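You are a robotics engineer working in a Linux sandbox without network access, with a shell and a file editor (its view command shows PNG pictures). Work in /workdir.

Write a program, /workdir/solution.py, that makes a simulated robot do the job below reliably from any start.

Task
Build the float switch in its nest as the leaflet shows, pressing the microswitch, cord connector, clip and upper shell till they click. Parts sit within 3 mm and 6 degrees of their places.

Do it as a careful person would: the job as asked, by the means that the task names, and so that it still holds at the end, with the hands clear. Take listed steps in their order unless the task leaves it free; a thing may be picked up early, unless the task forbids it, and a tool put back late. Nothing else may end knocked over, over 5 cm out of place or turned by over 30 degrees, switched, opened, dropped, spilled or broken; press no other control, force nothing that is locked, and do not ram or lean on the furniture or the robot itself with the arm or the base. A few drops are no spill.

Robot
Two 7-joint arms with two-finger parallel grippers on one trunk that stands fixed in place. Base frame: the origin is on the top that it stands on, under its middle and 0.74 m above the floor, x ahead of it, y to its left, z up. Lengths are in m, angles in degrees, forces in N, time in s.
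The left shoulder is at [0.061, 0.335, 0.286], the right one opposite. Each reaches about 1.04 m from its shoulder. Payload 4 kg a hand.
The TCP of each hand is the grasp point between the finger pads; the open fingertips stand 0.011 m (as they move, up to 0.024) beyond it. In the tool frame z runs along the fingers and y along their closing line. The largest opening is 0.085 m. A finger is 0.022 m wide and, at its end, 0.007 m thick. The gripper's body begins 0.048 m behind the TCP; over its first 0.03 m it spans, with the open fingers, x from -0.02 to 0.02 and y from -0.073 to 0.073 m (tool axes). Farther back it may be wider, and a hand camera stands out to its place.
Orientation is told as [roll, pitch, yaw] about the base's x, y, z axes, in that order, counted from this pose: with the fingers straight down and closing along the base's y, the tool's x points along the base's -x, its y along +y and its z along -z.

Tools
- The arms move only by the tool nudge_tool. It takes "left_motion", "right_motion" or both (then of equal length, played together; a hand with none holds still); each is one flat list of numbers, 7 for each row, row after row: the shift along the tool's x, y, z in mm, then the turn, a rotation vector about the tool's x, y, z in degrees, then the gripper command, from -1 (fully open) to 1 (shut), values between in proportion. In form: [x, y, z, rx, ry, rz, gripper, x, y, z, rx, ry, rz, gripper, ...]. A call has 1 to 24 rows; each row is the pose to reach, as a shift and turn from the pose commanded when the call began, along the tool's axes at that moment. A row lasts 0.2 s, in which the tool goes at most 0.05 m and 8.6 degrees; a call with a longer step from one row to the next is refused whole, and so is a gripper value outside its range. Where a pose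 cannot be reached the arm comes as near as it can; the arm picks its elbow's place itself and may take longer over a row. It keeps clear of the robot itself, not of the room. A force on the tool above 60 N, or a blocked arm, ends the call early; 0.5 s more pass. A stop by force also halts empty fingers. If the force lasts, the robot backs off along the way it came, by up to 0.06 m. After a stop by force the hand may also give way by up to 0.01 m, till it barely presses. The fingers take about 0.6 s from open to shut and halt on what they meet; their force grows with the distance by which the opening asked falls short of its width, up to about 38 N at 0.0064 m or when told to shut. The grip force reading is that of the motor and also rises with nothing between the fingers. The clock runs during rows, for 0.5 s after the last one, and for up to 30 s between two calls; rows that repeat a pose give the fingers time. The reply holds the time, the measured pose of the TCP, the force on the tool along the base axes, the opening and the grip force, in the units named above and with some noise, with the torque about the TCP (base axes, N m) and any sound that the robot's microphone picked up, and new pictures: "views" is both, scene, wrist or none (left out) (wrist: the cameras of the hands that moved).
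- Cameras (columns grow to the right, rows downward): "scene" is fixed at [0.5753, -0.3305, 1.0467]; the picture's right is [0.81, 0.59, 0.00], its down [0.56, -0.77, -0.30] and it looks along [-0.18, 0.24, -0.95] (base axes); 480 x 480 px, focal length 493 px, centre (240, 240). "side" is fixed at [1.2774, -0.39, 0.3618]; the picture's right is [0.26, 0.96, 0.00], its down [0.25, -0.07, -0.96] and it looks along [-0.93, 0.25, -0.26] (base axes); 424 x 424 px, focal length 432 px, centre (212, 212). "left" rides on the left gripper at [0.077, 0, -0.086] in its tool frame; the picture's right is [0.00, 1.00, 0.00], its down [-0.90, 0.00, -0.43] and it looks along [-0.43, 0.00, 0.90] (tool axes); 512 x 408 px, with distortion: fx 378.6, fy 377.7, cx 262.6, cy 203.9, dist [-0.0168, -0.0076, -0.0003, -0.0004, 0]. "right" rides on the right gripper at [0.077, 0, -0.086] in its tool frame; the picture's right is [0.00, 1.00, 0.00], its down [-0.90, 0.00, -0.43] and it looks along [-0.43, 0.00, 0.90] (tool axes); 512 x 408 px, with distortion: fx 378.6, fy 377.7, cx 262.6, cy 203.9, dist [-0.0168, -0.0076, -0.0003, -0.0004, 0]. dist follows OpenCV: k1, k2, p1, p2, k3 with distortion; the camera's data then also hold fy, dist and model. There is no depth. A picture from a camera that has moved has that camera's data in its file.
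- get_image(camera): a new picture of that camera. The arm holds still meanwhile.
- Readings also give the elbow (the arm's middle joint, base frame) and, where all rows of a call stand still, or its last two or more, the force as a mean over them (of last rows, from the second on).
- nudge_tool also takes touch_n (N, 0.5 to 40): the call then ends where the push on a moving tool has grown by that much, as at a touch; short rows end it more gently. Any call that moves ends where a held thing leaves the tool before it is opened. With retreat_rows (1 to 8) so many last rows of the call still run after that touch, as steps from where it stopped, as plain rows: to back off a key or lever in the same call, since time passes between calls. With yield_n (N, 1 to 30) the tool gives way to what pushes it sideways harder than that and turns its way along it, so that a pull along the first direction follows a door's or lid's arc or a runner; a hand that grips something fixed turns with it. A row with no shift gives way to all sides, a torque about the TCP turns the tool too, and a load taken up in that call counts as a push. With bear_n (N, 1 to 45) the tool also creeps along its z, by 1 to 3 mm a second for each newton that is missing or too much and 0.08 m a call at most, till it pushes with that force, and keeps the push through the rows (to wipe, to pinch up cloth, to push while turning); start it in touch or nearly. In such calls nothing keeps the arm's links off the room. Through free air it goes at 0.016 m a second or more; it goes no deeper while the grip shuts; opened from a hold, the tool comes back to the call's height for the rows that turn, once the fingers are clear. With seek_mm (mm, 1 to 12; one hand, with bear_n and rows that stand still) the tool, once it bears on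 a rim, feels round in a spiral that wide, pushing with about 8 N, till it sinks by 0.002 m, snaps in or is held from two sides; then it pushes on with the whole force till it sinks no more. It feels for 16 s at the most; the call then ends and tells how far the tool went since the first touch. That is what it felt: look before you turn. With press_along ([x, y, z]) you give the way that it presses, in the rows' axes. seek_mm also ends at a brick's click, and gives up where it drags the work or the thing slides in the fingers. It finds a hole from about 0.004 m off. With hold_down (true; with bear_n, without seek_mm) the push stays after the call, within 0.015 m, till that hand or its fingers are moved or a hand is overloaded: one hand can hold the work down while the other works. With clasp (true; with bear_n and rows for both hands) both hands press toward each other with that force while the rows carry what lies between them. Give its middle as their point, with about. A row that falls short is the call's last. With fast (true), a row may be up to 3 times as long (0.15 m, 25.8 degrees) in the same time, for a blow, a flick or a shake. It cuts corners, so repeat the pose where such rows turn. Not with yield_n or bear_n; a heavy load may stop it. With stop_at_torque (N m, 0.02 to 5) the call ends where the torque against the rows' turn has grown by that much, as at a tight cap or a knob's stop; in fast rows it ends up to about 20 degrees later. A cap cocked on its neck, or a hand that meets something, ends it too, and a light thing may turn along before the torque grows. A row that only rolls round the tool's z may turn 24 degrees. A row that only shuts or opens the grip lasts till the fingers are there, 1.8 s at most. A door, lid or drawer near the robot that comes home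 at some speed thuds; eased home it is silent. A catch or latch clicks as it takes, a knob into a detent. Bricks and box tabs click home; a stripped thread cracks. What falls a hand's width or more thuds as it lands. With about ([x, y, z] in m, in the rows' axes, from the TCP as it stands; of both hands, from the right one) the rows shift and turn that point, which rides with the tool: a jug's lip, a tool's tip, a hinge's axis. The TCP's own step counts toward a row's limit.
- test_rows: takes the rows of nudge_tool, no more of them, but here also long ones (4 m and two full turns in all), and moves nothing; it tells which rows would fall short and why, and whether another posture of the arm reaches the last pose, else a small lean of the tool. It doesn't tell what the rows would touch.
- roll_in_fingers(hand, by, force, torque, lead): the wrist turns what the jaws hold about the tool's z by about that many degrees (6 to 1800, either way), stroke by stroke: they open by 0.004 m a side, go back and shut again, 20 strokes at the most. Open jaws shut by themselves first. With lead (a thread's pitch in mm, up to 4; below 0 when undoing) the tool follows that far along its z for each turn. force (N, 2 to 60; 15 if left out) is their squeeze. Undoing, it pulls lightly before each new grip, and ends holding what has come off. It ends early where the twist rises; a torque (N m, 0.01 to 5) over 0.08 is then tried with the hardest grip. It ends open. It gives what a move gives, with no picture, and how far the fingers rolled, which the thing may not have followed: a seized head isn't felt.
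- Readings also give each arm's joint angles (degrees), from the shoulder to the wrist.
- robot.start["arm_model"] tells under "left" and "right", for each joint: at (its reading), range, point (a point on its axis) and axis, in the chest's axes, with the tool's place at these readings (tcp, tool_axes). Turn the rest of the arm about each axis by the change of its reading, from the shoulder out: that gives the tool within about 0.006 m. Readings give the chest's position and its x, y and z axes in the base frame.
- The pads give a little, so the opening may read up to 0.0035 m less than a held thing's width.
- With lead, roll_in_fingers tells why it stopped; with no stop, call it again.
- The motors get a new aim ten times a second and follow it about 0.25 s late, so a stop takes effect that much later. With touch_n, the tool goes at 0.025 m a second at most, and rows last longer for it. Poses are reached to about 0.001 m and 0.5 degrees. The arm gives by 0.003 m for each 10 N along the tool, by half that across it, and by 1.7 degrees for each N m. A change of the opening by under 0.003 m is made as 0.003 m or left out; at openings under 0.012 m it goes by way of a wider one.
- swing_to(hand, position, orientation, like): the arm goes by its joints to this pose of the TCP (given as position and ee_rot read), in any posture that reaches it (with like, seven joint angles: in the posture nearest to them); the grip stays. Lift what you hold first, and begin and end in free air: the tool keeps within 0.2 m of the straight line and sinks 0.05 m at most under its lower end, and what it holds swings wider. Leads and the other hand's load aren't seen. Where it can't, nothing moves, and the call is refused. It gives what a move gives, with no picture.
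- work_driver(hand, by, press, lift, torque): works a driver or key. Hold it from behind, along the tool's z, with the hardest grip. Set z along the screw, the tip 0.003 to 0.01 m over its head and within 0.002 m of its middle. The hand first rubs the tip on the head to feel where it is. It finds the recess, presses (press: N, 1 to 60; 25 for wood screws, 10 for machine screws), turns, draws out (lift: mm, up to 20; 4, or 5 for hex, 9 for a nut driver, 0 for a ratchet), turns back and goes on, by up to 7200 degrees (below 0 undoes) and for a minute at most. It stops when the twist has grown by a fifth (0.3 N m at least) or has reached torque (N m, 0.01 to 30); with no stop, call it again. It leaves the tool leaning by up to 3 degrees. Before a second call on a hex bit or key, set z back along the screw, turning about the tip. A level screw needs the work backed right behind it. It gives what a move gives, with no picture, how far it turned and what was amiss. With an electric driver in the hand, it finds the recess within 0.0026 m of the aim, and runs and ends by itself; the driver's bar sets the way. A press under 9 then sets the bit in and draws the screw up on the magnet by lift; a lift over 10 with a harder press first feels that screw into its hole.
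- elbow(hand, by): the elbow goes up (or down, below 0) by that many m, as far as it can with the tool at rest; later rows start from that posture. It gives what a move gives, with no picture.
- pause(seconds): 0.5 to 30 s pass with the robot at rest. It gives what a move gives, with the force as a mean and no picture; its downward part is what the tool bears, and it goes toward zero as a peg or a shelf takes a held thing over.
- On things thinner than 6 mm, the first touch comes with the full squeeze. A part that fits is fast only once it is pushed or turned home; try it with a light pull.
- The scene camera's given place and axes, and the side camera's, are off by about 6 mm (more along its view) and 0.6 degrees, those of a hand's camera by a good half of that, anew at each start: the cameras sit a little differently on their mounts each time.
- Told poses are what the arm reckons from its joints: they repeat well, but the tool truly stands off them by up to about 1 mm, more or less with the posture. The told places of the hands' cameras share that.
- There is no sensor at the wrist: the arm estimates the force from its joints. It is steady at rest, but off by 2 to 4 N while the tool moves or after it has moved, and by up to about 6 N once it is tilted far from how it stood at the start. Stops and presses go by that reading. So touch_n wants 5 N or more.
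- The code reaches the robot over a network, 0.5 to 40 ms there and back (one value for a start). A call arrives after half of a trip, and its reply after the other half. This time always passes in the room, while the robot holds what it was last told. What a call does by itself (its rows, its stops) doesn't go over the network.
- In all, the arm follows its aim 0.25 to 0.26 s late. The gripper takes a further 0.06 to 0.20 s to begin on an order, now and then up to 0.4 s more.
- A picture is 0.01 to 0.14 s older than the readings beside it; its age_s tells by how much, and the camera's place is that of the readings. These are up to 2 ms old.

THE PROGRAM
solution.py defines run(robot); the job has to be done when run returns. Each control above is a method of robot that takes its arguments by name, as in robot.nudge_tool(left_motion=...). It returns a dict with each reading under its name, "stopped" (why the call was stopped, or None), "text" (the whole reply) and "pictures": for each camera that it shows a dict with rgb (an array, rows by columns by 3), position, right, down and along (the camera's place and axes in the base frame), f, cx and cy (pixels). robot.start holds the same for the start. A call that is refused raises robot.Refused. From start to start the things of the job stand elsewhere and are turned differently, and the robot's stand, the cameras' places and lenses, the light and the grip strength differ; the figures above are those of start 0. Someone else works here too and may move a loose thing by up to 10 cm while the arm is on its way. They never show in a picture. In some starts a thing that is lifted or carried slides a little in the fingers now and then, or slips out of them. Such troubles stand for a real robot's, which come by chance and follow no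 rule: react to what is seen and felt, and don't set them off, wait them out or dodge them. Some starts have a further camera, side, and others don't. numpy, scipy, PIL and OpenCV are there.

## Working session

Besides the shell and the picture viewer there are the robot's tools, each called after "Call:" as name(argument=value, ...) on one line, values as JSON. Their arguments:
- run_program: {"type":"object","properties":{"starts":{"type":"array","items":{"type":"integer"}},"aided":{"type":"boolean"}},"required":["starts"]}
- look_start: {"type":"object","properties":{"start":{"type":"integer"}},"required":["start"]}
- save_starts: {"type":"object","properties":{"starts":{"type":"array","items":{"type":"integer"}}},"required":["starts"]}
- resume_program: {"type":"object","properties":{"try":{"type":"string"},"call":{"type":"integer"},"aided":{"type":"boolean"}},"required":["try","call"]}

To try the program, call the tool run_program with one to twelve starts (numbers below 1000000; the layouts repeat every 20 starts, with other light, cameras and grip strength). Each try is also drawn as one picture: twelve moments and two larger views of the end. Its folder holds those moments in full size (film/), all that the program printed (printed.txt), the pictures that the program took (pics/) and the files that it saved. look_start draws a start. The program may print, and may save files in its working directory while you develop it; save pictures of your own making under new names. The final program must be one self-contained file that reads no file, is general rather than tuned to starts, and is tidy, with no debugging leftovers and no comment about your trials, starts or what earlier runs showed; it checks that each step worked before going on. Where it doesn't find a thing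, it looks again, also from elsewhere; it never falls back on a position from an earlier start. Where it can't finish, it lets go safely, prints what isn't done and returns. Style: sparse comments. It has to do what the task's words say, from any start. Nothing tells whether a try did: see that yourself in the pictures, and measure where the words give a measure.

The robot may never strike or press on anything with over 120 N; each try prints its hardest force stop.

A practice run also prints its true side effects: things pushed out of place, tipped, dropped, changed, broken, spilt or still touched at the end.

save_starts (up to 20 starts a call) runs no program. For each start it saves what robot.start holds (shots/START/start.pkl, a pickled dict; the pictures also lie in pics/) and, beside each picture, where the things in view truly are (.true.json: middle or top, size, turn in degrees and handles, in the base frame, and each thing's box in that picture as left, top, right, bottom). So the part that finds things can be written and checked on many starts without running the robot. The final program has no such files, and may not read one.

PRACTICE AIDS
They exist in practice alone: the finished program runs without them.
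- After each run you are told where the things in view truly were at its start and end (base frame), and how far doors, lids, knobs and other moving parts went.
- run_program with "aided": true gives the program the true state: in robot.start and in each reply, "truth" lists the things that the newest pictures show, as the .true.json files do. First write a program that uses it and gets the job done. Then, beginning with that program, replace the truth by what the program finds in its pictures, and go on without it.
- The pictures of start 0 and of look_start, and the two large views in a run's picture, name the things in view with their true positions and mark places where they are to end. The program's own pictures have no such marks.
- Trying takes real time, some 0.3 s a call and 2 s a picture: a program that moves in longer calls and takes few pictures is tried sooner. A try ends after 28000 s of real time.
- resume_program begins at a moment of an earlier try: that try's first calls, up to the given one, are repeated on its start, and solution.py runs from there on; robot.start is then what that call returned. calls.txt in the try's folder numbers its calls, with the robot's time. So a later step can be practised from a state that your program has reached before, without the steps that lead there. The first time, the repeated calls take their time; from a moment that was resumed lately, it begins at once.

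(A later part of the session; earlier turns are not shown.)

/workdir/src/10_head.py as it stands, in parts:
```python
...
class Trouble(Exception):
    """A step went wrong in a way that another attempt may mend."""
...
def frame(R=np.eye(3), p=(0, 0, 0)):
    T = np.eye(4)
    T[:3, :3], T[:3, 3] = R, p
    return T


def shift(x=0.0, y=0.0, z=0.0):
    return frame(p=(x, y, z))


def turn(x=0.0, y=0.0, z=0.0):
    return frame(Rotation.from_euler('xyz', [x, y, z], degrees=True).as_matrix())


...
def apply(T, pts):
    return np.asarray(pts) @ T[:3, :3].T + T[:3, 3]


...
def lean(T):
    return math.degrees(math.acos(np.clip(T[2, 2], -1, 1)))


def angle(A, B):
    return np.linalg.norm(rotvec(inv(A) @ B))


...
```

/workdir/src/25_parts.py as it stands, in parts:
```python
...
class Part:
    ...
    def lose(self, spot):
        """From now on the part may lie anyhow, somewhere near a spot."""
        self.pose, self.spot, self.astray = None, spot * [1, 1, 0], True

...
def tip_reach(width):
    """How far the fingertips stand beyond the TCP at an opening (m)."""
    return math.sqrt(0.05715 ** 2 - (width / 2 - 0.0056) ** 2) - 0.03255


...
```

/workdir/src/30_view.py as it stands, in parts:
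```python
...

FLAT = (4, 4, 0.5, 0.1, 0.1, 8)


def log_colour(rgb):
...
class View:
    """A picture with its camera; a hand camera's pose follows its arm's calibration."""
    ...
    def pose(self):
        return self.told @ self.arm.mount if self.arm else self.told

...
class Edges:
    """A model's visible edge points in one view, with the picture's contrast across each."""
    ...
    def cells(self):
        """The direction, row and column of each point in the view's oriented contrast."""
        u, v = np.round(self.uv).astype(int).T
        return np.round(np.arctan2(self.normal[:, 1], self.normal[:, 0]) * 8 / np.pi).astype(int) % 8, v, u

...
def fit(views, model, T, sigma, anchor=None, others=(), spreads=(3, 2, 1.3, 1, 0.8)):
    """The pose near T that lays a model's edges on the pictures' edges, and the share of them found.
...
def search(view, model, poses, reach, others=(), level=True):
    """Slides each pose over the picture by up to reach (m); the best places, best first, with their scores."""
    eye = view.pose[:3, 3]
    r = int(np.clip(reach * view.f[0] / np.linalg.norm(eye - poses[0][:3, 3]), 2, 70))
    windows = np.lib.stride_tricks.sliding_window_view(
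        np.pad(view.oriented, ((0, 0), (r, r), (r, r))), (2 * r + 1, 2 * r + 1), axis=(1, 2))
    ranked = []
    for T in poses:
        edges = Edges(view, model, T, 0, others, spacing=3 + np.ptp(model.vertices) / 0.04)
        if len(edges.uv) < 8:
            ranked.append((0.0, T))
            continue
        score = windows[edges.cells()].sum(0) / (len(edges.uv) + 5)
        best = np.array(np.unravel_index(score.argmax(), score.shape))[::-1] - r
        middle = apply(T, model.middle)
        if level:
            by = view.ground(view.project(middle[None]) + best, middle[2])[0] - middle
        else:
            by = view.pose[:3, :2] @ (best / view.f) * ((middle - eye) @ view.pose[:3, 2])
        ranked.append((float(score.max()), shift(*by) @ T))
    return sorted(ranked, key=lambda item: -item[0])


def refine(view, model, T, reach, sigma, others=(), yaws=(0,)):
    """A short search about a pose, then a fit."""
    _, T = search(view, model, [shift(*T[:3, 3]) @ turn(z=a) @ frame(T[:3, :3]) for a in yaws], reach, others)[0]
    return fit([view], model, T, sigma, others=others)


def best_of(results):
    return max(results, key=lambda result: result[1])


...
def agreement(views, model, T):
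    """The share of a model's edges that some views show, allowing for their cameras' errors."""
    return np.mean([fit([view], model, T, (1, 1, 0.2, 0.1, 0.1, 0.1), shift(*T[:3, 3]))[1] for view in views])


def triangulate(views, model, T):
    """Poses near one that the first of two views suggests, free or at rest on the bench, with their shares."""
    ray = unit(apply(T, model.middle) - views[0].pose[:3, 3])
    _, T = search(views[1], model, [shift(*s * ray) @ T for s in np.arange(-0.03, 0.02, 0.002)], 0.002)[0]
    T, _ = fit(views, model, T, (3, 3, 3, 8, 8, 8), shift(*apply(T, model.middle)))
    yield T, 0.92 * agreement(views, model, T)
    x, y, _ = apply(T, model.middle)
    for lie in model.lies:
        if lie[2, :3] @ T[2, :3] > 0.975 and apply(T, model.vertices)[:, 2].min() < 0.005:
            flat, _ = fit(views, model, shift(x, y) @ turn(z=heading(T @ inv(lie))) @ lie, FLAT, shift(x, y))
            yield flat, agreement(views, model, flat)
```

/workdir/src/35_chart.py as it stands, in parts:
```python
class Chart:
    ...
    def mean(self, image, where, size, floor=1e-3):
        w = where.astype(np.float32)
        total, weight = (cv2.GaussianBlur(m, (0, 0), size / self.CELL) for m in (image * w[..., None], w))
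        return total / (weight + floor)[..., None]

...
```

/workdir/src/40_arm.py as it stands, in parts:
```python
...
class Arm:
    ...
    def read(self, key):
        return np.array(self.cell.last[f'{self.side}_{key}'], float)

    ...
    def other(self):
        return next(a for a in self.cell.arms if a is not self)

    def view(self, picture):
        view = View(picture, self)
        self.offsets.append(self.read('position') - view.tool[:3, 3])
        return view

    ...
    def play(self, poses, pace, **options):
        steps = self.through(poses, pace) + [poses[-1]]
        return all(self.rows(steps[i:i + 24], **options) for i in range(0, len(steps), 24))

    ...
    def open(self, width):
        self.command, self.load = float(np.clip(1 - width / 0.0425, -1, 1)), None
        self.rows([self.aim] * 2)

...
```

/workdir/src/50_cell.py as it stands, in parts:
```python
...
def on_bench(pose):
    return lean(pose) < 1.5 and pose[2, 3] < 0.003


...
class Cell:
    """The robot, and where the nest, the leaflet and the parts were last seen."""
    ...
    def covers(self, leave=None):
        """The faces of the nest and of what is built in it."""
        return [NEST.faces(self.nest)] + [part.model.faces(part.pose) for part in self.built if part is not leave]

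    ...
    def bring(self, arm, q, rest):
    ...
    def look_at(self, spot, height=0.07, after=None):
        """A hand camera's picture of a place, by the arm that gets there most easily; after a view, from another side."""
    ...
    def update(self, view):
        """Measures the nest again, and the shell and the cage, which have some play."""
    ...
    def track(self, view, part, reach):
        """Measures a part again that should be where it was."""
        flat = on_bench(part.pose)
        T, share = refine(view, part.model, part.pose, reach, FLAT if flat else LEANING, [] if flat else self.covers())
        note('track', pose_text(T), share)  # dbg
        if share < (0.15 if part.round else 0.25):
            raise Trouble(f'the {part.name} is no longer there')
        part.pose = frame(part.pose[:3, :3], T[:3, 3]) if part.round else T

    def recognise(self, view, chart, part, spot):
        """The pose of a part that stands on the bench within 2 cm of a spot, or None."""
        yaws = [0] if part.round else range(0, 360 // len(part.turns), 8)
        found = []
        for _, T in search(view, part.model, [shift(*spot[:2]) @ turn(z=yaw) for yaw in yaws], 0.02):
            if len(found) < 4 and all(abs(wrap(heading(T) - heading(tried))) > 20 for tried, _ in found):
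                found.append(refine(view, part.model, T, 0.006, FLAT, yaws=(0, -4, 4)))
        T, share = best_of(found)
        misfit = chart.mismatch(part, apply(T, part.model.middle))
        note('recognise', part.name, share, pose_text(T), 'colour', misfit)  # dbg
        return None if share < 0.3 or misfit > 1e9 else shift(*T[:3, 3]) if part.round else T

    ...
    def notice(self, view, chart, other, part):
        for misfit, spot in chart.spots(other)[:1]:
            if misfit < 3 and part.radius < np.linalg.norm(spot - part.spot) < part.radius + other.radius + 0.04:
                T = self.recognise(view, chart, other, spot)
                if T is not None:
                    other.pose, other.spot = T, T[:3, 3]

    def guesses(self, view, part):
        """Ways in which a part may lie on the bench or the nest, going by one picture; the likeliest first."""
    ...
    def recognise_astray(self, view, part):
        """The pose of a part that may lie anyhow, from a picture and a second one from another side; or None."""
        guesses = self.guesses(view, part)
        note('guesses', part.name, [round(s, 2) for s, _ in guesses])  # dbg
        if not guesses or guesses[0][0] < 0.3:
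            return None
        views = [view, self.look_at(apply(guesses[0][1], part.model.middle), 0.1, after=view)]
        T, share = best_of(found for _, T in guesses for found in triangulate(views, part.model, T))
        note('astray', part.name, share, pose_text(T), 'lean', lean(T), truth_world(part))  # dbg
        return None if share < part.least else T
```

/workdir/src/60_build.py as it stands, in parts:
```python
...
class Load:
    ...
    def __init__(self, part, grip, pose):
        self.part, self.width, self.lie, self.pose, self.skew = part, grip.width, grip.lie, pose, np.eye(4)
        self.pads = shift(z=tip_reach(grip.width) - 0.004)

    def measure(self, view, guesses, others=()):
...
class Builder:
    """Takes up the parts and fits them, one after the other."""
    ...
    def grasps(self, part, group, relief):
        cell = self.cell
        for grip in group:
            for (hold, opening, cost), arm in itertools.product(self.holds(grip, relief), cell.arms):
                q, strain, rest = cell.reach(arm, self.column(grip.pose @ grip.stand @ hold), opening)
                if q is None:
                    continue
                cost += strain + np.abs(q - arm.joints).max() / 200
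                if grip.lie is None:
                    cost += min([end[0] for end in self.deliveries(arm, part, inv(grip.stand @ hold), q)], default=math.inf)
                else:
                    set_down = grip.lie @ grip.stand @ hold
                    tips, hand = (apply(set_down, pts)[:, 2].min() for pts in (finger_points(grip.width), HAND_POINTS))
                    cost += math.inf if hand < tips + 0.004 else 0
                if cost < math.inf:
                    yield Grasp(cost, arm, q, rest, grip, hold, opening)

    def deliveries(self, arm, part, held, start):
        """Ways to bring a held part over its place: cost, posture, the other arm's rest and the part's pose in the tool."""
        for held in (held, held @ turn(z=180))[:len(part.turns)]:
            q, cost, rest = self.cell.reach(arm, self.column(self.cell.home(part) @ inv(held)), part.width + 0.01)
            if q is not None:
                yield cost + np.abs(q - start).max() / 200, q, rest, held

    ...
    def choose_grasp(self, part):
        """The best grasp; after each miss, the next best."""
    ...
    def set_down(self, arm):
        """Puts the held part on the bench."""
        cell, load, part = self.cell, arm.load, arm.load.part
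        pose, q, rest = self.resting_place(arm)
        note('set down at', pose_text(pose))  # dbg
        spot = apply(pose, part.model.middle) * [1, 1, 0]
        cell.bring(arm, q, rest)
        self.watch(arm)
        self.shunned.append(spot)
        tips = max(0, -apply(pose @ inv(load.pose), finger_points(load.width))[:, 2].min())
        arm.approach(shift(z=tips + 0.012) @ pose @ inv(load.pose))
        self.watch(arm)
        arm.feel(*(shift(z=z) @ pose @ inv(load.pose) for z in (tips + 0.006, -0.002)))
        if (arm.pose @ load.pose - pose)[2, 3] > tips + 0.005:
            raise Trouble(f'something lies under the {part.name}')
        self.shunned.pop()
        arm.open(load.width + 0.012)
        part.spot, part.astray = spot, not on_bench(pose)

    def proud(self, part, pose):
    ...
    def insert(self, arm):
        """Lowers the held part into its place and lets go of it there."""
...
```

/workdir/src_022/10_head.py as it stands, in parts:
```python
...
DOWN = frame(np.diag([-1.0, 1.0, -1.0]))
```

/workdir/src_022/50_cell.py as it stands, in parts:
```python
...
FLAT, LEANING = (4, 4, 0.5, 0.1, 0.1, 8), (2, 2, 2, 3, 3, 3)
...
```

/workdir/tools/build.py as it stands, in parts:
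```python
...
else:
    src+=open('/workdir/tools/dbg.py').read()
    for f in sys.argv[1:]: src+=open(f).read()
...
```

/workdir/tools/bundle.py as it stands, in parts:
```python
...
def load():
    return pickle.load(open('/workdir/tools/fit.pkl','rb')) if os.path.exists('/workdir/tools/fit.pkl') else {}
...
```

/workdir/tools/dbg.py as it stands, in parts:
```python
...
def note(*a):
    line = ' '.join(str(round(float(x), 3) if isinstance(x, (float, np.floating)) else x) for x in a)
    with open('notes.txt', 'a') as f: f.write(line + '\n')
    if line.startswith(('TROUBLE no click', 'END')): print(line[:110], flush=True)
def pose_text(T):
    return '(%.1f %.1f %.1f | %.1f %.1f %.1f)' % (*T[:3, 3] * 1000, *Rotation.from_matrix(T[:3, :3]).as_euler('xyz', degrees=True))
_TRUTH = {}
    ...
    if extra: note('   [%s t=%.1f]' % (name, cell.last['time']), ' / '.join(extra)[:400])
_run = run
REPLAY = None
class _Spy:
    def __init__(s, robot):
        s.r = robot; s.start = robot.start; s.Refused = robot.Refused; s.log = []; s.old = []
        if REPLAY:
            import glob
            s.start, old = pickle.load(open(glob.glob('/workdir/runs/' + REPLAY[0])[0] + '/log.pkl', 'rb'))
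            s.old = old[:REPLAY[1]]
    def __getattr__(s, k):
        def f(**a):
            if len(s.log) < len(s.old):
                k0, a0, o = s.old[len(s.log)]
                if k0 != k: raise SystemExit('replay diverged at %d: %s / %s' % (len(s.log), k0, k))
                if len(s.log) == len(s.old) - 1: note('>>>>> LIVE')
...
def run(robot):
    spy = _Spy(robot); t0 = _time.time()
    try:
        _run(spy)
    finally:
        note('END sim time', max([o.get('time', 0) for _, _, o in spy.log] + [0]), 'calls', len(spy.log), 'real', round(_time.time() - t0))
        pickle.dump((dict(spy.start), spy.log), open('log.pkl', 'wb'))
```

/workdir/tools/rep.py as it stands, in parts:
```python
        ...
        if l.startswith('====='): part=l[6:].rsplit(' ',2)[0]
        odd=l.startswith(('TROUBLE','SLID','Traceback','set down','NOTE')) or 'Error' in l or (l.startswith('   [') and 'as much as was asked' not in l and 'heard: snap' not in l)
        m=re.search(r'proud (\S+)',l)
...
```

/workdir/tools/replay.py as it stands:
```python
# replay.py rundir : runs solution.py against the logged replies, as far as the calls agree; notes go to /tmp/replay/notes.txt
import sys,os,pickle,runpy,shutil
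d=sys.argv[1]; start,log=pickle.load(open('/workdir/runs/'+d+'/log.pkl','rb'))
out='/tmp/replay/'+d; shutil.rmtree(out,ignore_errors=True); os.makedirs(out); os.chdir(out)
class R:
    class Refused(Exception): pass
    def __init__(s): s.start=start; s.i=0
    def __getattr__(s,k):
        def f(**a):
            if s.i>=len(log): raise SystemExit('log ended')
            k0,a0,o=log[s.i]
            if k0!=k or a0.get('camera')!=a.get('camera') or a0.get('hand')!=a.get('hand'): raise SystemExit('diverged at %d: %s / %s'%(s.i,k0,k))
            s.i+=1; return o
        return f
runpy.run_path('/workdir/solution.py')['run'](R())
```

```bash
cd /workdir && python3 - <<'EOF'
def sub(path, old, new, n=1):
    s=open(path).read()
    assert s.count(old)==n, (path, old, s.count(old))
    open(path,'w').write(s.replace(old,new))
sub('src/50_cell.py','''        flat = on_bench(part.pose)
        T, share = refine(view, part.model, part.pose, reach, FLAT if flat else LEANING, [] if flat else self.covers())
        note('track', pose_text(T), share)  # dbg
        if share < (0.15 if part.round else 0.25):
            raise Trouble(f'the {part.name} is no longer there')
''','''        T, share = refine(view, part.model, part.pose, reach, FLAT if on_bench(part.pose) else (2, 2, 0.7, 1, 1, 3))
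        note('track', pose_text(T), share)  # dbg
        if share < 0.7 * part.least:
            part.astray |= part.misses > 0
            part.misses += 1
            raise Trouble(f'the {part.name} is no longer there')
''')
sub('src/50_cell.py',"return None if share < 0.3 or misfit > 1e9 else","return None if share < part.least or misfit > 12 else")
sub('src/30_view.py','''    """A short search about a pose, then a fit."""
    _, T = search(view, model, [shift(*T[:3, 3]) @ turn(z=a) @ frame(T[:3, :3]) for a in yaws], reach, others)[0]
    return fit([view], model, T, sigma, others=others)
''','''    """A short search about a pose, then a fit with sigma along the base's axes."""
    _, T = search(view, model, [shift(*T[:3, 3]) @ turn(z=a) @ frame(T[:3, :3]) for a in yaws], reach, others)[0]
    return fit([view], model, T, sigma, shift(*T[:3, 3]), others)
''')
s=open('tools/dbg.py').read()
s=s.replace("_run = run\n","""_run = run
_CASES = []
_astray = Cell.recognise_astray
def _spy_astray(cell, view, part):
    case = dict(part=part.name, first=len(cell.robot.log) - 1, nest=cell.nest, leaflet=cell.leaflet, side=view.arm.side,
                parts={p.name: (p.pose, p.spot) for p in cell.parts}, built=[p.name for p in cell.built], mount=view.arm.mount)
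    t0 = _time.process_time()
    T = _astray(cell, view, part)
    case.update(second=len(cell.robot.log) - 1, found=T, truth=_TRUTH.get(part.name.replace('clip', 'cage clip')))
    note('astray took', _time.process_time() - t0, 'views', case['first'], case['second'])
    _CASES.append(case)
    return T
Cell.recognise_astray = _spy_astray
""").replace("        pickle.dump((dict(spy.start)","        pickle.dump(_CASES, open('cases.pkl', 'wb'))\n        pickle.dump((dict(spy.start)")
open('tools/dbg.py','w').write(s)
EOF
echo "REPLAY=('022_start20',120)" > /tmp/x.py; python3 tools/build.py /tmp/x.py; python3 tools/replay.py 022_start20 2>&1 | tail -5; tail -12 /tmp/replay/022_start20/notes.txt | cut -c1-200
```

```text
1799 lines
END sim time 171.6 calls 121 real 6
diverged at 1: nudge_tool / get_image
push 0.019 [ 1.3  0.4 28.9] (0.8 -0.1 0.6 | -0.5 -1.1 0.0)
nest moved (0.2 -0.0 0.2 | -0.0 -0.0 -0.0) 0.90 / lower shell (-0.6 -0.1 0.0 | -0.0 -0.0 -0.1) 0.80
built cord connector (0.3 -0.0 0.2 | 0.3 -1.2 0.2) 0.782 TRUE c(56.6 -1.1 14.9) yaw 0 tilt 0 z [0.014, 0.03]
===== ball cage 160.0 110
recognise ball cage 0.741 (260.0 -36.9 -0.0 | 0.0 -0.0 13.1) colour 1.987
grasp (0, 0) True right width 0.027 lie None
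track (259.9 -37.0 0.2 | -0.0 0.0 13.1) 0.685
track (259.8 -37.0 -0.4 | 0.0 0.0 13.1) 0.636
>>>>> LIVE
gripped (260.0 -36.4 -0.4 | 0.1 -0.0 13.0) 0.628 width 0.027 in hand (0.7 0.0 -0.7 | -0.1 0.0 -0.0)
NOTE resync (-81.4 -339.0 -270.4 | 0.0 -0.1 13.2)
END sim time 171.6 calls 121 real 6
```

Call:
resume_program(try="022_start20", call=120, aided=true)

```text
start 20: the program ran to its end; ended at 372 s after 106 calls; force stops 0; side effects: none; picture: runs/024_start20/film.png
truly, at the start (base frame, m): lower shell middle [0.15, 0.067, 0.009], turned -81.0 degrees; ball cage middle [0.26, -0.038, 0.008], turned 13.0 degrees; striker middle [0.405, -0.215, 0.01], turned -114.0 degrees; steel ball middle [0.501, -0.2, 0.01], turned -26.0 degrees; microswitch middle [0.28, -0.171, 0.005], turned 154.0 degrees; cord connector middle [0.424, 0.046, 0.008], turned -91.0 degrees; cage clip middle [0.721, -0.03, 0.008], turned 28.0 degrees; upper shell middle [0.514, -0.35, 0.014], turned -64.0 degrees; leaflet middle [0.433, 0.254, 0.133], turned -5.0 degrees
truly, at the end (base frame, m): lower shell middle [0.452, -0.1, 0.017], turned 0.0 degrees; ball cage middle [0.382, 0.092, 0.008], turned 0.0 degrees; striker middle [0.405, -0.215, 0.01], turned -114.0 degrees; steel ball middle [0.501, -0.2, 0.01], turned -26.0 degrees; microswitch middle [0.474, -0.1, 0.023], turned 0.0 degrees; cord connector middle [0.51, -0.1, 0.022], turned 0.0 degrees; cage clip middle [0.721, -0.03, 0.008], turned 28.0 degrees; upper shell middle [0.514, -0.35, 0.014], turned -64.0 degrees
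Trouble: the ball cage slipped out of the fingers
Trouble: something lies under the ball cage
Trouble: something lies under the ball cage
Trouble: something lies under the ball cage
Trouble: something lies under the ball cage
Trouble: something lies under the ball cage
Trouble: something lies under the ball cage
Trouble: something lies under the ball cage
Trouble: something lies under the ball cage
Trouble: something lies under the ball cage
Trouble: something lies under the ball cage
Trouble: something lies under the ball cage
Trouble: something lies under the ball cage
Trouble: something lies under the ball cage
Trouble: something lies under the ball cage
Not done: ball cage, striker, steel ball, clip, upper shell
END sim time 372.1 calls 226 real 186
```

```bash
cd /workdir && sed -n '/>>>>> LIVE/,$p' runs/024_start20/notes.txt | cut -c1-220 | head -60
```

```text
>>>>> LIVE
gripped (260.0 -36.4 -0.4 | 0.1 -0.0 13.0) 0.628 width 0.027 in hand (0.7 0.0 -0.7 | -0.1 0.0 -0.0)
   [nudge_tool t=179.8] stopped in row 4 (right hand): the held thing left the tool; the commanded pose is now the measured one
TROUBLE the ball cage slipped out of the fingers 179.8 121
===== ball cage 179.8 121
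guesses ball cage [0.77, 0.76, 0.74, 0.72, 0.67, 0.65, 0.64, 0.61, 0.6, 0.59]
astray ball cage 0.706 (304.8 -4.0 16.2 | 180.0 0.0 32.7) lean 179.98 TRUE c(305.0 -5.0 8.0) yaw 33.0 tilt 0 z [0.0, 0.016]
astray took 3.854 views 124 126
recognise steel ball 0.214 (316.2 10.9 0.0 | 0.0 -0.0 -3.4) colour 3.629
grasp (0, 0) False left width 0.027 lie 179.98
track (303.9 -5.7 16.2 | -179.9 -0.9 32.9) 0.692
track (304.0 -5.9 16.7 | 180.0 -1.9 32.7) 0.634
gripped (303.9 -5.4 16.7 | -180.0 -2.1 32.5) 0.505 width 0.027 in hand (-0.2 -0.0 0.2 | 0.1 0.0 0.3)
in hand (3.3 0.5 3.6 | -0.1 -22.4 -0.0) kept 0.479 free 0.695 px 22.504 0.027
SLID (3.3 0.5 3.6 | -0.1 -22.4 -0.0) kept 0.479 free 0.695 px 22.504 TRUE c(-149.5 92.8 79.9) yaw 33 tilt 0 z [0.079, 0.095]
set down at (312.2 -76.9 16.0 | 180.0 0.0 180.0)
in hand (0.1 0.1 1.1 | 0.0 0.0 -0.1) kept 0.648 free 0.784 px 1.584 0.027
in hand (0.1 0.1 1.0 | -0.0 -0.0 -0.1) kept 0.65 free 0.785 px 1.594 0.027
   [nudge_tool t=231.3] stopped in row 11 (left hand): the force on the tool changed by as much as was asked; the commanded pose now lies on the row's line, as far along as the tool got
TROUBLE something lies under the ball cage 231.3 143
===== ball cage 231.3 143
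set down at (240.2 -100.9 16.0 | 180.0 0.0 180.0)
in hand (0.1 0.1 1.1 | 0.0 0.0 -0.0) kept 0.643 free 0.762 px 1.689 0.027
in hand (0.1 0.1 1.0 | 0.0 0.0 -0.0) kept 0.647 free 0.781 px 1.614 0.027
   [nudge_tool t=239.6] stopped in row 10 (left hand): the force on the tool changed by as much as was asked; the commanded pose now lies on the row's line, as far along as the tool got
TROUBLE something lies under the ball cage 239.6 149
===== ball cage 239.6 149
set down at (336.2 -196.9 16.0 | 180.0 0.0 180.0)
in hand (0.1 0.1 1.1 | -0.0 0.0 -0.1) kept 0.632 free 0.759 px 1.621 0.027
in hand (0.1 0.1 1.0 | 0.0 0.0 -0.1) kept 0.643 free 0.78 px 1.581 0.027
   [nudge_tool t=249.4] stopped in row 11 (left hand): the force on the tool changed by as much as was asked; the commanded pose now lies on the row's line, as far along as the tool got
TROUBLE something lies under the ball cage 249.4 155
===== ball cage 249.4 155
set down at (360.2 -268.9 16.0 | 180.0 0.0 -0.0)
in hand (0.1 0.1 1.0 | 0.1 0.2 0.1) kept 0.645 free 0.714 px 1.702 0.027
in hand (0.1 0.1 1.0 | 0.0 -0.0 0.1) kept 0.652 free 0.786 px 1.627 0.027
   [nudge_tool t=269.4] stopped in row 11 (left hand): the force on the tool changed by as much as was asked; the commanded pose now lies on the row's line, as far along as the tool got
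TROUBLE something lies under the ball cage 269.4 162
===== ball cage 269.4 162
set down at (432.2 -268.9 16.0 | 180.0 0.0 -0.0)
in hand (0.1 0.1 1.0 | 0.0 0.2 0.1) kept 0.639 free 0.697 px 1.699 0.027
in hand (0.1 0.1 0.9 | 0.1 0.2 0.1) kept 0.654 free 0.751 px 1.626 0.027
   [nudge_tool t=278.3] stopped in row 12 (left hand): the force on the tool changed by as much as was asked; the commanded pose now lies on the row's line, as far along as the tool got
TROUBLE something lies under the ball cage 278.3 168
===== ball cage 278.3 168
set down at (528.2 -244.9 16.0 | 180.0 0.0 -0.0)
in hand (0.1 0.1 1.0 | 0.0 0.2 0.1) kept 0.646 free 0.686 px 1.72 0.027
in hand (0.2 0.1 0.9 | 0.1 -0.0 0.1) kept 0.643 free 0.783 px 1.629 0.027
   [nudge_tool t=287.2] stopped in row 11 (left hand): the force on the tool changed by as much as was asked; the commanded pose now lies on the row's line, as far along as the tool got
TROUBLE something lies under the ball cage 287.2 174
===== ball cage 287.2 174
set down at (600.2 -220.9 16.0 | 180.0 0.0 -0.0)
in hand (0.1 0.1 1.1 | 0.0 0.2 0.1) kept 0.644 free 0.705 px 1.729 0.027
in hand (0.1 0.1 1.0 | 0.1 -0.0 0.1) kept 0.648 free 0.78 px 1.634 0.027
   [nudge_tool t=296.5] stopped in row 14 (left hand): the force on the tool changed by as much as was asked; the commanded pose now lies on the row's line, as far along as the tool got
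TROUBLE something lies under the ball cage 296.5 180
===== ball cage 296.5 180
set down at (648.2 -172.9 16.0 | 180.0 0.0 -0.0)
in hand (0.1 0.1 1.1 | 0.0 0.0 0.0) kept 0.638 free 0.737 px 1.721 0.027
in hand (0.1 0.1 1.0 | 0.1 0.2 0.1) kept 0.65 free 0.74 px 1.667 0.027
```

View /workdir/runs/024_start20/film.png

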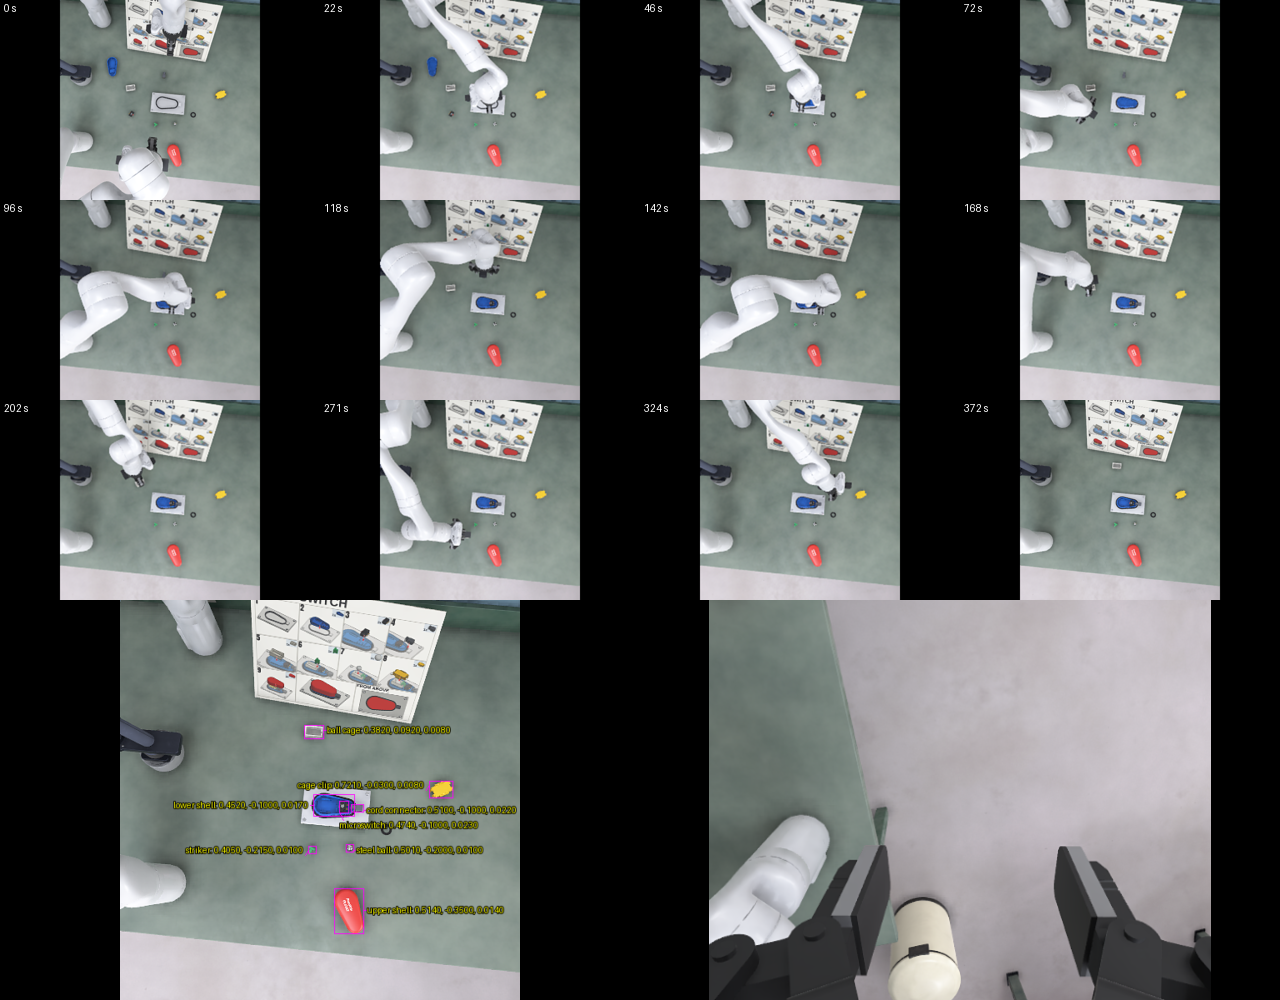

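```bash
cd /workdir && cat > tools/ed.py <<'EOF'
def sub(path, old, new, n=1):
    path='/workdir/src/'+path if '/' not in path else path
    s=open(path).read()
    assert s.count(old)==n, (path, old, s.count(old))
    open(path,'w').write(s.replace(old,new))
EOF
python3 - <<'EOF'
exec(open('/workdir/tools/ed.py').read())
sub('30_view.py','''        score = windows[edges.cells()].sum(0) / (len(edges.uv) + 5)
''','''        score = (windows[edges.cells()].sum(0) - CHANCE * len(edges.uv)) / math.sqrt(len(edges.uv))
''')
sub('30_view.py','''FLAT = (4, 4, 0.5, 0.1, 0.1, 8)
''','''FLAT = (4, 4, 0.5, 0.1, 0.1, 8)
CHANCE = 0.2
''')
sub('30_view.py','''            ranked.append((0.0, T))''','''            ranked.append((-math.inf, T))''')
sub('30_view.py','''    """The share of a model's edges that some views show, allowing for their cameras' errors."""
    return np.mean([fit([view], model, T, (1, 1, 0.2, 0.1, 0.1, 0.1), shift(*T[:3, 3]))[1] for view in views])
''','''    """How much some views speak for a pose, and the share of its edges that they show, allowing for the cameras' errors."""
    share = np.mean([fit([view], model, T, (1, 1, 0.2, 0.1, 0.1, 0.1), shift(*T[:3, 3]))[1] for view in views])
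    return (share - CHANCE / 2) * math.sqrt(sum(len(Edges(view, model, T, 0).uv) for view in views)), share
''')
sub('30_view.py','''    yield T, 0.92 * agreement(views, model, T)
''','''    score, share = agreement(views, model, T)
    yield T, 0.92 * score, share
''')
sub('30_view.py',"yield flat, agreement(","yield flat, *agreement(")
sub('30_view.py',"free or at rest on the bench, with their shares.","free or at rest on the bench, with their agreement.")
sub('50_cell.py','''        if not guesses or guesses[0][0] < 0.3:
            return None
        views = [view, self.look_at(apply(guesses[0][1], part.model.middle), 0.1, after=view)]
        T, share = best_of(found for _, T in guesses for found in triangulate(views, part.model, T))
        note('astray', part.name, share, pose_text(T), 'lean', lean(T), truth_world(part))  # dbg
''','''        if not guesses or guesses[0][0] < 1.5:
            return None
        views = [view, self.look_at(apply(guesses[0][1], part.model.middle), 0.1, after=view)]
        found = [result for _, T in guesses for result in triangulate(views, part.model, T)]
        T, score, share = best_of(found)
        note('astray', part.name, score, share, pose_text(T), 'lean', lean(T), truth_world(part))  # dbg
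        note('   rivals', [(round(lean(S)), round(float(a), 1), round(float(b), 2)) for S, a, b in sorted(found, key=lambda r: -r[1]) if angle(S, T) > 20][:5])  # dbg
''')
sub('50_cell.py',"misfit > 12 else","misfit > 9 else")
sub('50_cell.py',"""                if T is not None:
                    other.pose""","""                if T is not None and np.linalg.norm(T[:3, 3] - part.spot) > part.radius:
                    other.pose""")
sub('60_build.py','''        self.shunned.append(spot)
        tips =''','''        self.shunned.append(spot)
        load.landings += 1
        tips =''')
sub('60_build.py','''        if (arm.pose @ load.pose - pose)[2, 3] > tips + 0.005:
            raise Trouble(f'something lies under the {part.name}')
        self.shunned.pop()
        arm.open(load.width + 0.012)
        part.spot, part.astray = spot, not on_bench(pose)
''','''        early = (arm.pose @ load.pose - pose)[2, 3] > tips + 0.005
        if early and load.landings < 2:
            raise Trouble(f'something lies under the {part.name}')
        self.shunned.pop()
        arm.open(load.width + 0.012)
        part.spot, part.astray = spot, early or load.lie is not None
''')
sub('60_build.py','''        self.pads = shift(z=tip_reach(grip.width) - 0.004)
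''','''        self.pads, self.landings = shift(z=tip_reach(grip.width) - 0.004), 0
''')
EOF
cat > tools/off.py <<'EOF'
# offline harness for the astray cases of a run
import sys,pickle,glob,time,os
sys.path.insert(0,'/workdir/tools')
from mont import mont
src=''.join(open(f).read() for f in sorted(glob.glob('/workdir/src/*.py')))
exec(compile(src,'src','exec'))
exec('def draw'+open('/workdir/tools/lib.py').read().split('def draw')[1])
np.set_printoptions(precision=3,suppress=True,linewidth=170)
def note(*a): print('     ',*[round(float(x),3) if isinstance(x,(float,np.floating)) else x for x in a]) if VERBOSE else None
VERBOSE=True
def pose_text(T): return '(%.1f %.1f %.1f | %.1f %.1f %.1f)' % (*T[:3, 3] * 1000, *Rotation.from_matrix(T[:3, :3]).as_euler('xyz', degrees=True))
def truth_world(p): return ''
def truth_text(c,p): return ''
def trace(*a): pass
class Rob:
    class Refused(Exception): pass
def rundir(n): return glob.glob('/workdir/runs/%s*'%n)[0]
def setup(start,log,case):
    r=Rob(); r.start=start; r.log=[]; b=Builder(r); cell=b.cell
    cell.nest,cell.leaflet=case['nest'],case['leaflet']
    for p in cell.parts: p.pose,p.spot=case['parts'][p.name]
    cell.built=[p for n in case['built'] for p in cell.parts if p.name==n]
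    arm=next(a for a in cell.arms if a.side==case['side']); arm.mount=case['mount']
    def view(i):
        cell.last=next(o for _,_,o in log[i::-1] if 'left_width' in o)
        return View(log[i][2]['pictures'][arm.side],arm)
    second=view(case['second']); first=view(case['first'])
    cell.look_at=lambda *a,**k: second
    return b,cell,next(p for p in cell.parts if p.name==case['part']),first,second
def cases(n):
    d=rundir(n); start,log=pickle.load(open(d+'/log.pkl','rb'))
    for c in pickle.load(open(d+'/cases.pkl','rb')): yield c,setup(start,log,c)
def sheet(ims,path='/workdir/view/a.png',n=4,size=300):
    ims=[cv2.resize(i,(size,size),interpolation=cv2.INTER_AREA) for i in ims]
    while len(ims)%n: ims.append(np.zeros((size,size,3),np.uint8))
    cv2.imwrite(path,np.vstack([np.hstack(ims[i:i+n]) for i in range(0,len(ims),n)]))
EOF
cat > /tmp/a.py <<'EOF'
exec(open('/workdir/tools/off.py').read())
for c,(b,cell,part,v1,v2) in cases('024'):
    T=cell.recognise_astray(v1,part); print(c['truth'])
    for lie in part.model.lies:
        part.pose=shift(.305,-.005)@turn(z=33)@lie
        t0=time.time(); g=b.choose_grasp(part); print(lean(lie), g.grip.tilt, None if g.grip.lie is None else lean(g.grip.lie), g.arm.side, g.cost, time.time()-t0)
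EOF
python3 /tmp/a.py
```

```text
      guesses ball cage [9.0, 7.89, 7.07, 6.73, 6.52, 6.35, 6.16, 5.93, 5.83, 5.47]
      astray ball cage 14.464 0.694 (304.7 -4.2 -0.3 | -0.0 -0.0 32.8) lean 0.018 
         rivals [(0, 12.6, 0.62), (1, 11.6, 0.62), (180, 11.6, 0.71), (180, 11.3, 0.69), (177, 10.0, 0.71)]
{'name': 'ball cage', 'centre': [0.305, -0.005, 0.008], 'size': [0.046, 0.027, 0.016], 'yaw': 33.0, 'tilt': 0, 'foot_top_z': [0.0, 0.016]}
0.0 (0, 0) None left 0.7980149902901542 0.038619041442871094
180.0 (30, 0) 90.00000000000001 left 0.5411724860187495 0.23003244400024414
90.0 (30, 0) 0.0 right 0.4725654624804501 0.06828451156616211
90.0 (30, 0) 0.0 right 0.5418713133251373 0.22923660278320312
90.0 (30, 0) 0.0 left 0.523570484660788 0.47478747367858887
90.0 (30, 0) 0.0 right 0.456125572238705 0.13018321990966797
```

```bash
cd /workdir && python3 - <<'EOF'
exec(open('/workdir/tools/ed.py').read())
sub('60_build.py','''                    cost += math.inf if hand < tips + 0.004 else 0
''','''                    cost += math.inf if hand < tips + 0.004 else abs(lean(set_down @ DOWN) - lean(hold @ DOWN)) / 30
''')
EOF
cat > tools/x_drop.py <<'EOF'

_pick = Builder.pick
_DROPS = collections.Counter()
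MODE, TIMES, WHICH = 'bench', 1, None
def _dropping_pick(self, part):
    arm = _pick(self, part)
    if arm.load.lie is not None or _DROPS[part.name] >= TIMES or (WHICH and part.name not in WHICH):
        return arm
    _DROPS[part.name] += 1
    rng = np.random.default_rng(int(abs(arm.pose[:2, 3].sum()) * 1e6))
    cell, load = self.cell, arm.load
    if MODE == 'nest':
        _, q, rest, load.pose = min(self.deliveries(arm, part, load.pose, arm.joints), key=lambda o: o[0])
        cell.bring(arm, q, rest)
        back = shift(*rng.uniform(-1, 1, 2) * (0.025, 0.025)) @ arm.aim
        tilt = turn(0, rng.uniform(-10, 10), rng.uniform(-20, 20))
    else:
        back = arm.aim
        big = 0.3 if 'shell' in part.name or part.round else 1
        tilt = turn(big * rng.uniform(-35, 35), big * rng.uniform(-50, 50), 0)
    arm.play([back @ tilt], 0.02)
    arm.open(load.width + 0.012)
    arm.play([back], 0.02)
    arm.open(0)
    part.lose(apply(arm.pose, (0, 0, 0.02)))
    raise Trouble(f'TEST DROP of the {part.name}')
Builder.pick = _dropping_pick
EOF
python3 tools/build.py tools/x_drop.py; sed -i "s/('TROUBLE','SLID','Traceback','set down','NOTE')/('TROUBLE','SLID','Traceback','set down','NOTE','astray ')/; s/k<25/k<int(sys.argv[3]) if len(sys.argv)>3 else odd and k<25/; s/if odd and k<int/if odd and k<int/" tools/rep.py; grep -n "k<" tools/rep.py
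```

```text
1832 lines
19:        if odd and k<int(sys.argv[3]) if len(sys.argv)>3 else odd and k<25: print('   ',part,':',l.strip()[:170]); k+=1
```

Call:
run_program(starts=[21,22,23,24], aided=true)

```text
start 21: the program ran to its end; ended at 943 s after 451 calls; force stops 0; side effects: none; picture: runs/025_start21/film.png
truly, at the start (base frame, m): lower shell middle [0.41, 0.081, 0.009], turned 147.0 degrees; ball cage middle [0.294, -0.182, 0.008], turned 87.0 degrees; striker middle [0.281, -0.077, 0.01], turned 38.0 degrees; steel ball middle [0.616, -0.081, 0.01], turned -126.0 degrees; microswitch middle [0.184, -0.176, 0.005], turned 151.0 degrees; cord connector middle [0.528, 0.001, 0.008], turned -111.0 degrees; cage clip middle [0.734, -0.087, 0.008], turned 59.0 degrees; upper shell middle [0.399, -0.247, 0.014], turned 166.0 degrees; leaflet middle [0.417, 0.258, 0.133], turned 3.0 degrees
truly, at the end (base frame, m): lower shell middle [0.453, -0.1, 0.017], turned 0.0 degrees; ball cage middle [0.288, -0.158, 0.008], turned 54.0 degrees; striker middle [0.281, -0.077, 0.01], turned 38.0 degrees; steel ball middle [0.616, -0.081, 0.01], turned -126.0 degrees; microswitch middle [0.475, -0.1, 0.023], turned 0.0 degrees; cord connector middle [0.445, -0.091, 0.024], turned -169.0 degrees; cage clip middle [0.734, -0.087, 0.008], turned 59.0 degrees; upper shell middle [0.399, -0.247, 0.014], turned 166.0 degrees
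Trouble: TEST DROP of the lower shell
Trouble: TEST DROP of the microswitch
Trouble: the fingers did not close on the microswitch
Trouble: TEST DROP of the cord connector
Trouble: the cord connector slipped out of the fingers
Trouble: the cord connector is no longer there
Trouble: no hand can get at the cord connector
Trouble: the fingers did not close on the cord connector
Trouble: stopped in row 2 (right hand): the held thing left the tool; the commanded pose is now the measured one
Trouble: the cord connector is no longer there
Trouble: the fingers did not close on the cord connector
Trouble: no hand can get at the cord connector
Trouble: the fingers did not close on the cord connector
Trouble: the cord connector is no longer there
Not done: cord connector, ball cage, striker, steel ball, clip, upper shell
END sim time 942.5 calls 451 real 785

start 22: the program ran to its end; ended at 1102 s after 671 calls; force stops 0; side effects: none; picture: runs/025_start22/film.png
truly, at the start (base frame, m): lower shell middle [0.35, -0.112, 0.009], turned -92.0 degrees; ball cage middle [0.387, 0.141, 0.008], turned -87.0 degrees; striker middle [0.209, 0.006, 0.01], turned -44.0 degrees; steel ball middle [0.564, 0.045, 0.01], turned -83.0 degrees; microswitch middle [0.273, -0.054, 0.005], turned 0.0 degrees; cord connector middle [0.524, 0.041, 0.008], turned -58.0 degrees; cage clip middle [0.723, 0.064, 0.008], turned -30.0 degrees; upper shell middle [0.7, -0.053, 0.014], turned 21.0 degrees; leaflet middle [0.498, 0.31, 0.133], turned -5.0 degrees
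truly, at the end (base frame, m): lower shell middle [0.502, -0.05, 0.017], turned 0.0 degrees; ball cage middle [0.484, -0.05, 0.02], turned 0.0 degrees; striker middle [0.506, -0.051, 0.025], turned 0.0 degrees; steel ball middle [0.481, -0.05, 0.024], turned -107.0 degrees; microswitch middle [0.524, -0.05, 0.023], turned -1.0 degrees; cord connector middle [0.56, -0.05, 0.022], turned 0.0 degrees; cage clip middle [0.484, -0.05, 0.032], turned 0.0 degrees; upper shell middle [0.502, -0.05, 0.032], turned 0.0 degrees
Trouble: TEST DROP of the lower shell
Trouble: TEST DROP of the microswitch
Trouble: TEST DROP of the cord connector
Trouble: stopped in row 8 (left hand): the arm was blocked (upper arm on something outside); the commanded pose is now the measured one
Trouble: TEST DROP of the striker
Trouble: TEST DROP of the steel ball
Trouble: the steel ball slipped out of the fingers
Trouble: TEST DROP of the clip
Trouble: TEST DROP of the upper shell
The float switch is built.
END sim time 1102.5 calls 670 real 887

start 23: the program ran to its end; ended at 800 s after 509 calls; force stops 0; side effects: none; picture: runs/025_start23/film.png
truly, at the start (base frame, m): lower shell middle [0.366, -0.175, 0.009], turned -130.0 degrees; ball cage middle [0.321, -0.013, 0.008], turned -74.0 degrees; striker middle [0.319, 0.103, 0.01], turned -34.0 degrees; steel ball middle [0.739, 0.13, 0.01], turned -36.0 degrees; microswitch middle [0.38, -0.06, 0.005], turned 35.0 degrees; cord connector middle [0.524, -0.183, 0.008], turned 55.0 degrees; cage clip middle [0.537, 0.112, 0.008], turned 80.0 degrees; upper shell middle [0.639, 0.064, 0.014], turned 91.0 degrees; leaflet middle [0.592, 0.299, 0.133], turned -4.0 degrees
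truly, at the end (base frame, m): lower shell middle [0.502, -0.05, 0.017], turned 0.0 degrees; ball cage middle [0.321, -0.013, 0.008], turned -74.0 degrees; striker middle [0.319, 0.103, 0.01], turned -34.0 degrees; steel ball middle [0.739, 0.13, 0.01], turned -36.0 degrees; microswitch middle [0.464, 0.055, 0.014], turned 90.0 degrees; cord connector middle [0.524, -0.183, 0.008], turned 55.0 degrees; cage clip middle [0.537, 0.112, 0.008], turned 80.0 degrees; upper shell middle [0.639, 0.064, 0.014], turned 91.0 degrees
Trouble: TEST DROP of the lower shell
Trouble: TEST DROP of the microswitch
Trouble: the microswitch is no longer there
TROUBLE no click microswitch
TROUBLE no click microswitch
Trouble: stopped in row 3 (left hand): the arm was blocked; the commanded pose is now the measured one
Trouble: stopped in row 3 (left hand): the arm was blocked; the commanded pose is now the measured one
Trouble: stopped in row 3 (left hand): the arm was blocked; the commanded pose is now the measured one
Trouble: stopped in row 3 (left hand): the arm was blocked; the commanded pose is now the measured one
TROUBLE no click microswitch
TROUBLE no click microswitch
Not done: microswitch, cord connector, ball cage, striker, steel ball, clip, upper shell
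END sim time 800.2 calls 509 real 740

start 24: the program ran to its end; ended at 309 s after 168 calls; force stops 0; side effects: none; picture: runs/025_start24/film.png
truly, at the start (base frame, m): lower shell middle [0.324, -0.122, 0.009], turned -131.0 degrees; ball cage middle [0.33, 0.086, 0.008], turned 59.0 degrees; striker middle [0.371, -0.033, 0.01], turned -122.0 degrees; steel ball middle [0.641, -0.205, 0.01], turned -66.0 degrees; microswitch middle [0.496, -0.167, 0.005], turned 162.0 degrees; cord connector middle [0.553, -0.14, 0.008], turned 41.0 degrees; cage clip middle [0.668, 0.072, 0.008], turned 80.0 degrees; upper shell middle [0.414, 0.084, 0.014], turned -93.0 degrees; leaflet middle [0.404, 0.276, 0.133], turned -6.0 degrees
truly, at the end (base frame, m): lower shell middle [0.502, -0.05, 0.017], turned 0.0 degrees; ball cage middle [0.33, 0.086, 0.008], turned 59.0 degrees; striker middle [0.371, -0.033, 0.01], turned -122.0 degrees; steel ball middle [0.641, -0.205, 0.01], turned -66.0 degrees; microswitch middle [0.525, -0.05, 0.023], turned 0.0 degrees; cord connector middle [0.595, -0.168, 0.008], turned 137.0 degrees; cage clip middle [0.668, 0.072, 0.008], turned 80.0 degrees; upper shell middle [0.414, 0.084, 0.014], turned -93.0 degrees
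Trouble: TEST DROP of the lower shell
Trouble: TEST DROP of the microswitch
Trouble: TEST DROP of the cord connector
Trouble: no room for the cord connector
Trouble: no room for the cord connector
Trouble: no room for the cord connector
Trouble: no room for the cord connector
Trouble: no room for the cord connector
Trouble: no room for the cord connector
Trouble: no room for the cord connector
Trouble: no room for the cord connector
Trouble: no room for the cord connector
Trouble: no room for the cord connector
Trouble: no room for the cord connector
Trouble: no room for the cord connector
Trouble: no room for the cord connector
Trouble: no room for the cord connector
Not done: cord connector, ball cage, striker, steel ball, clip, upper shell
END sim time 308.8 calls 168 real 316
```

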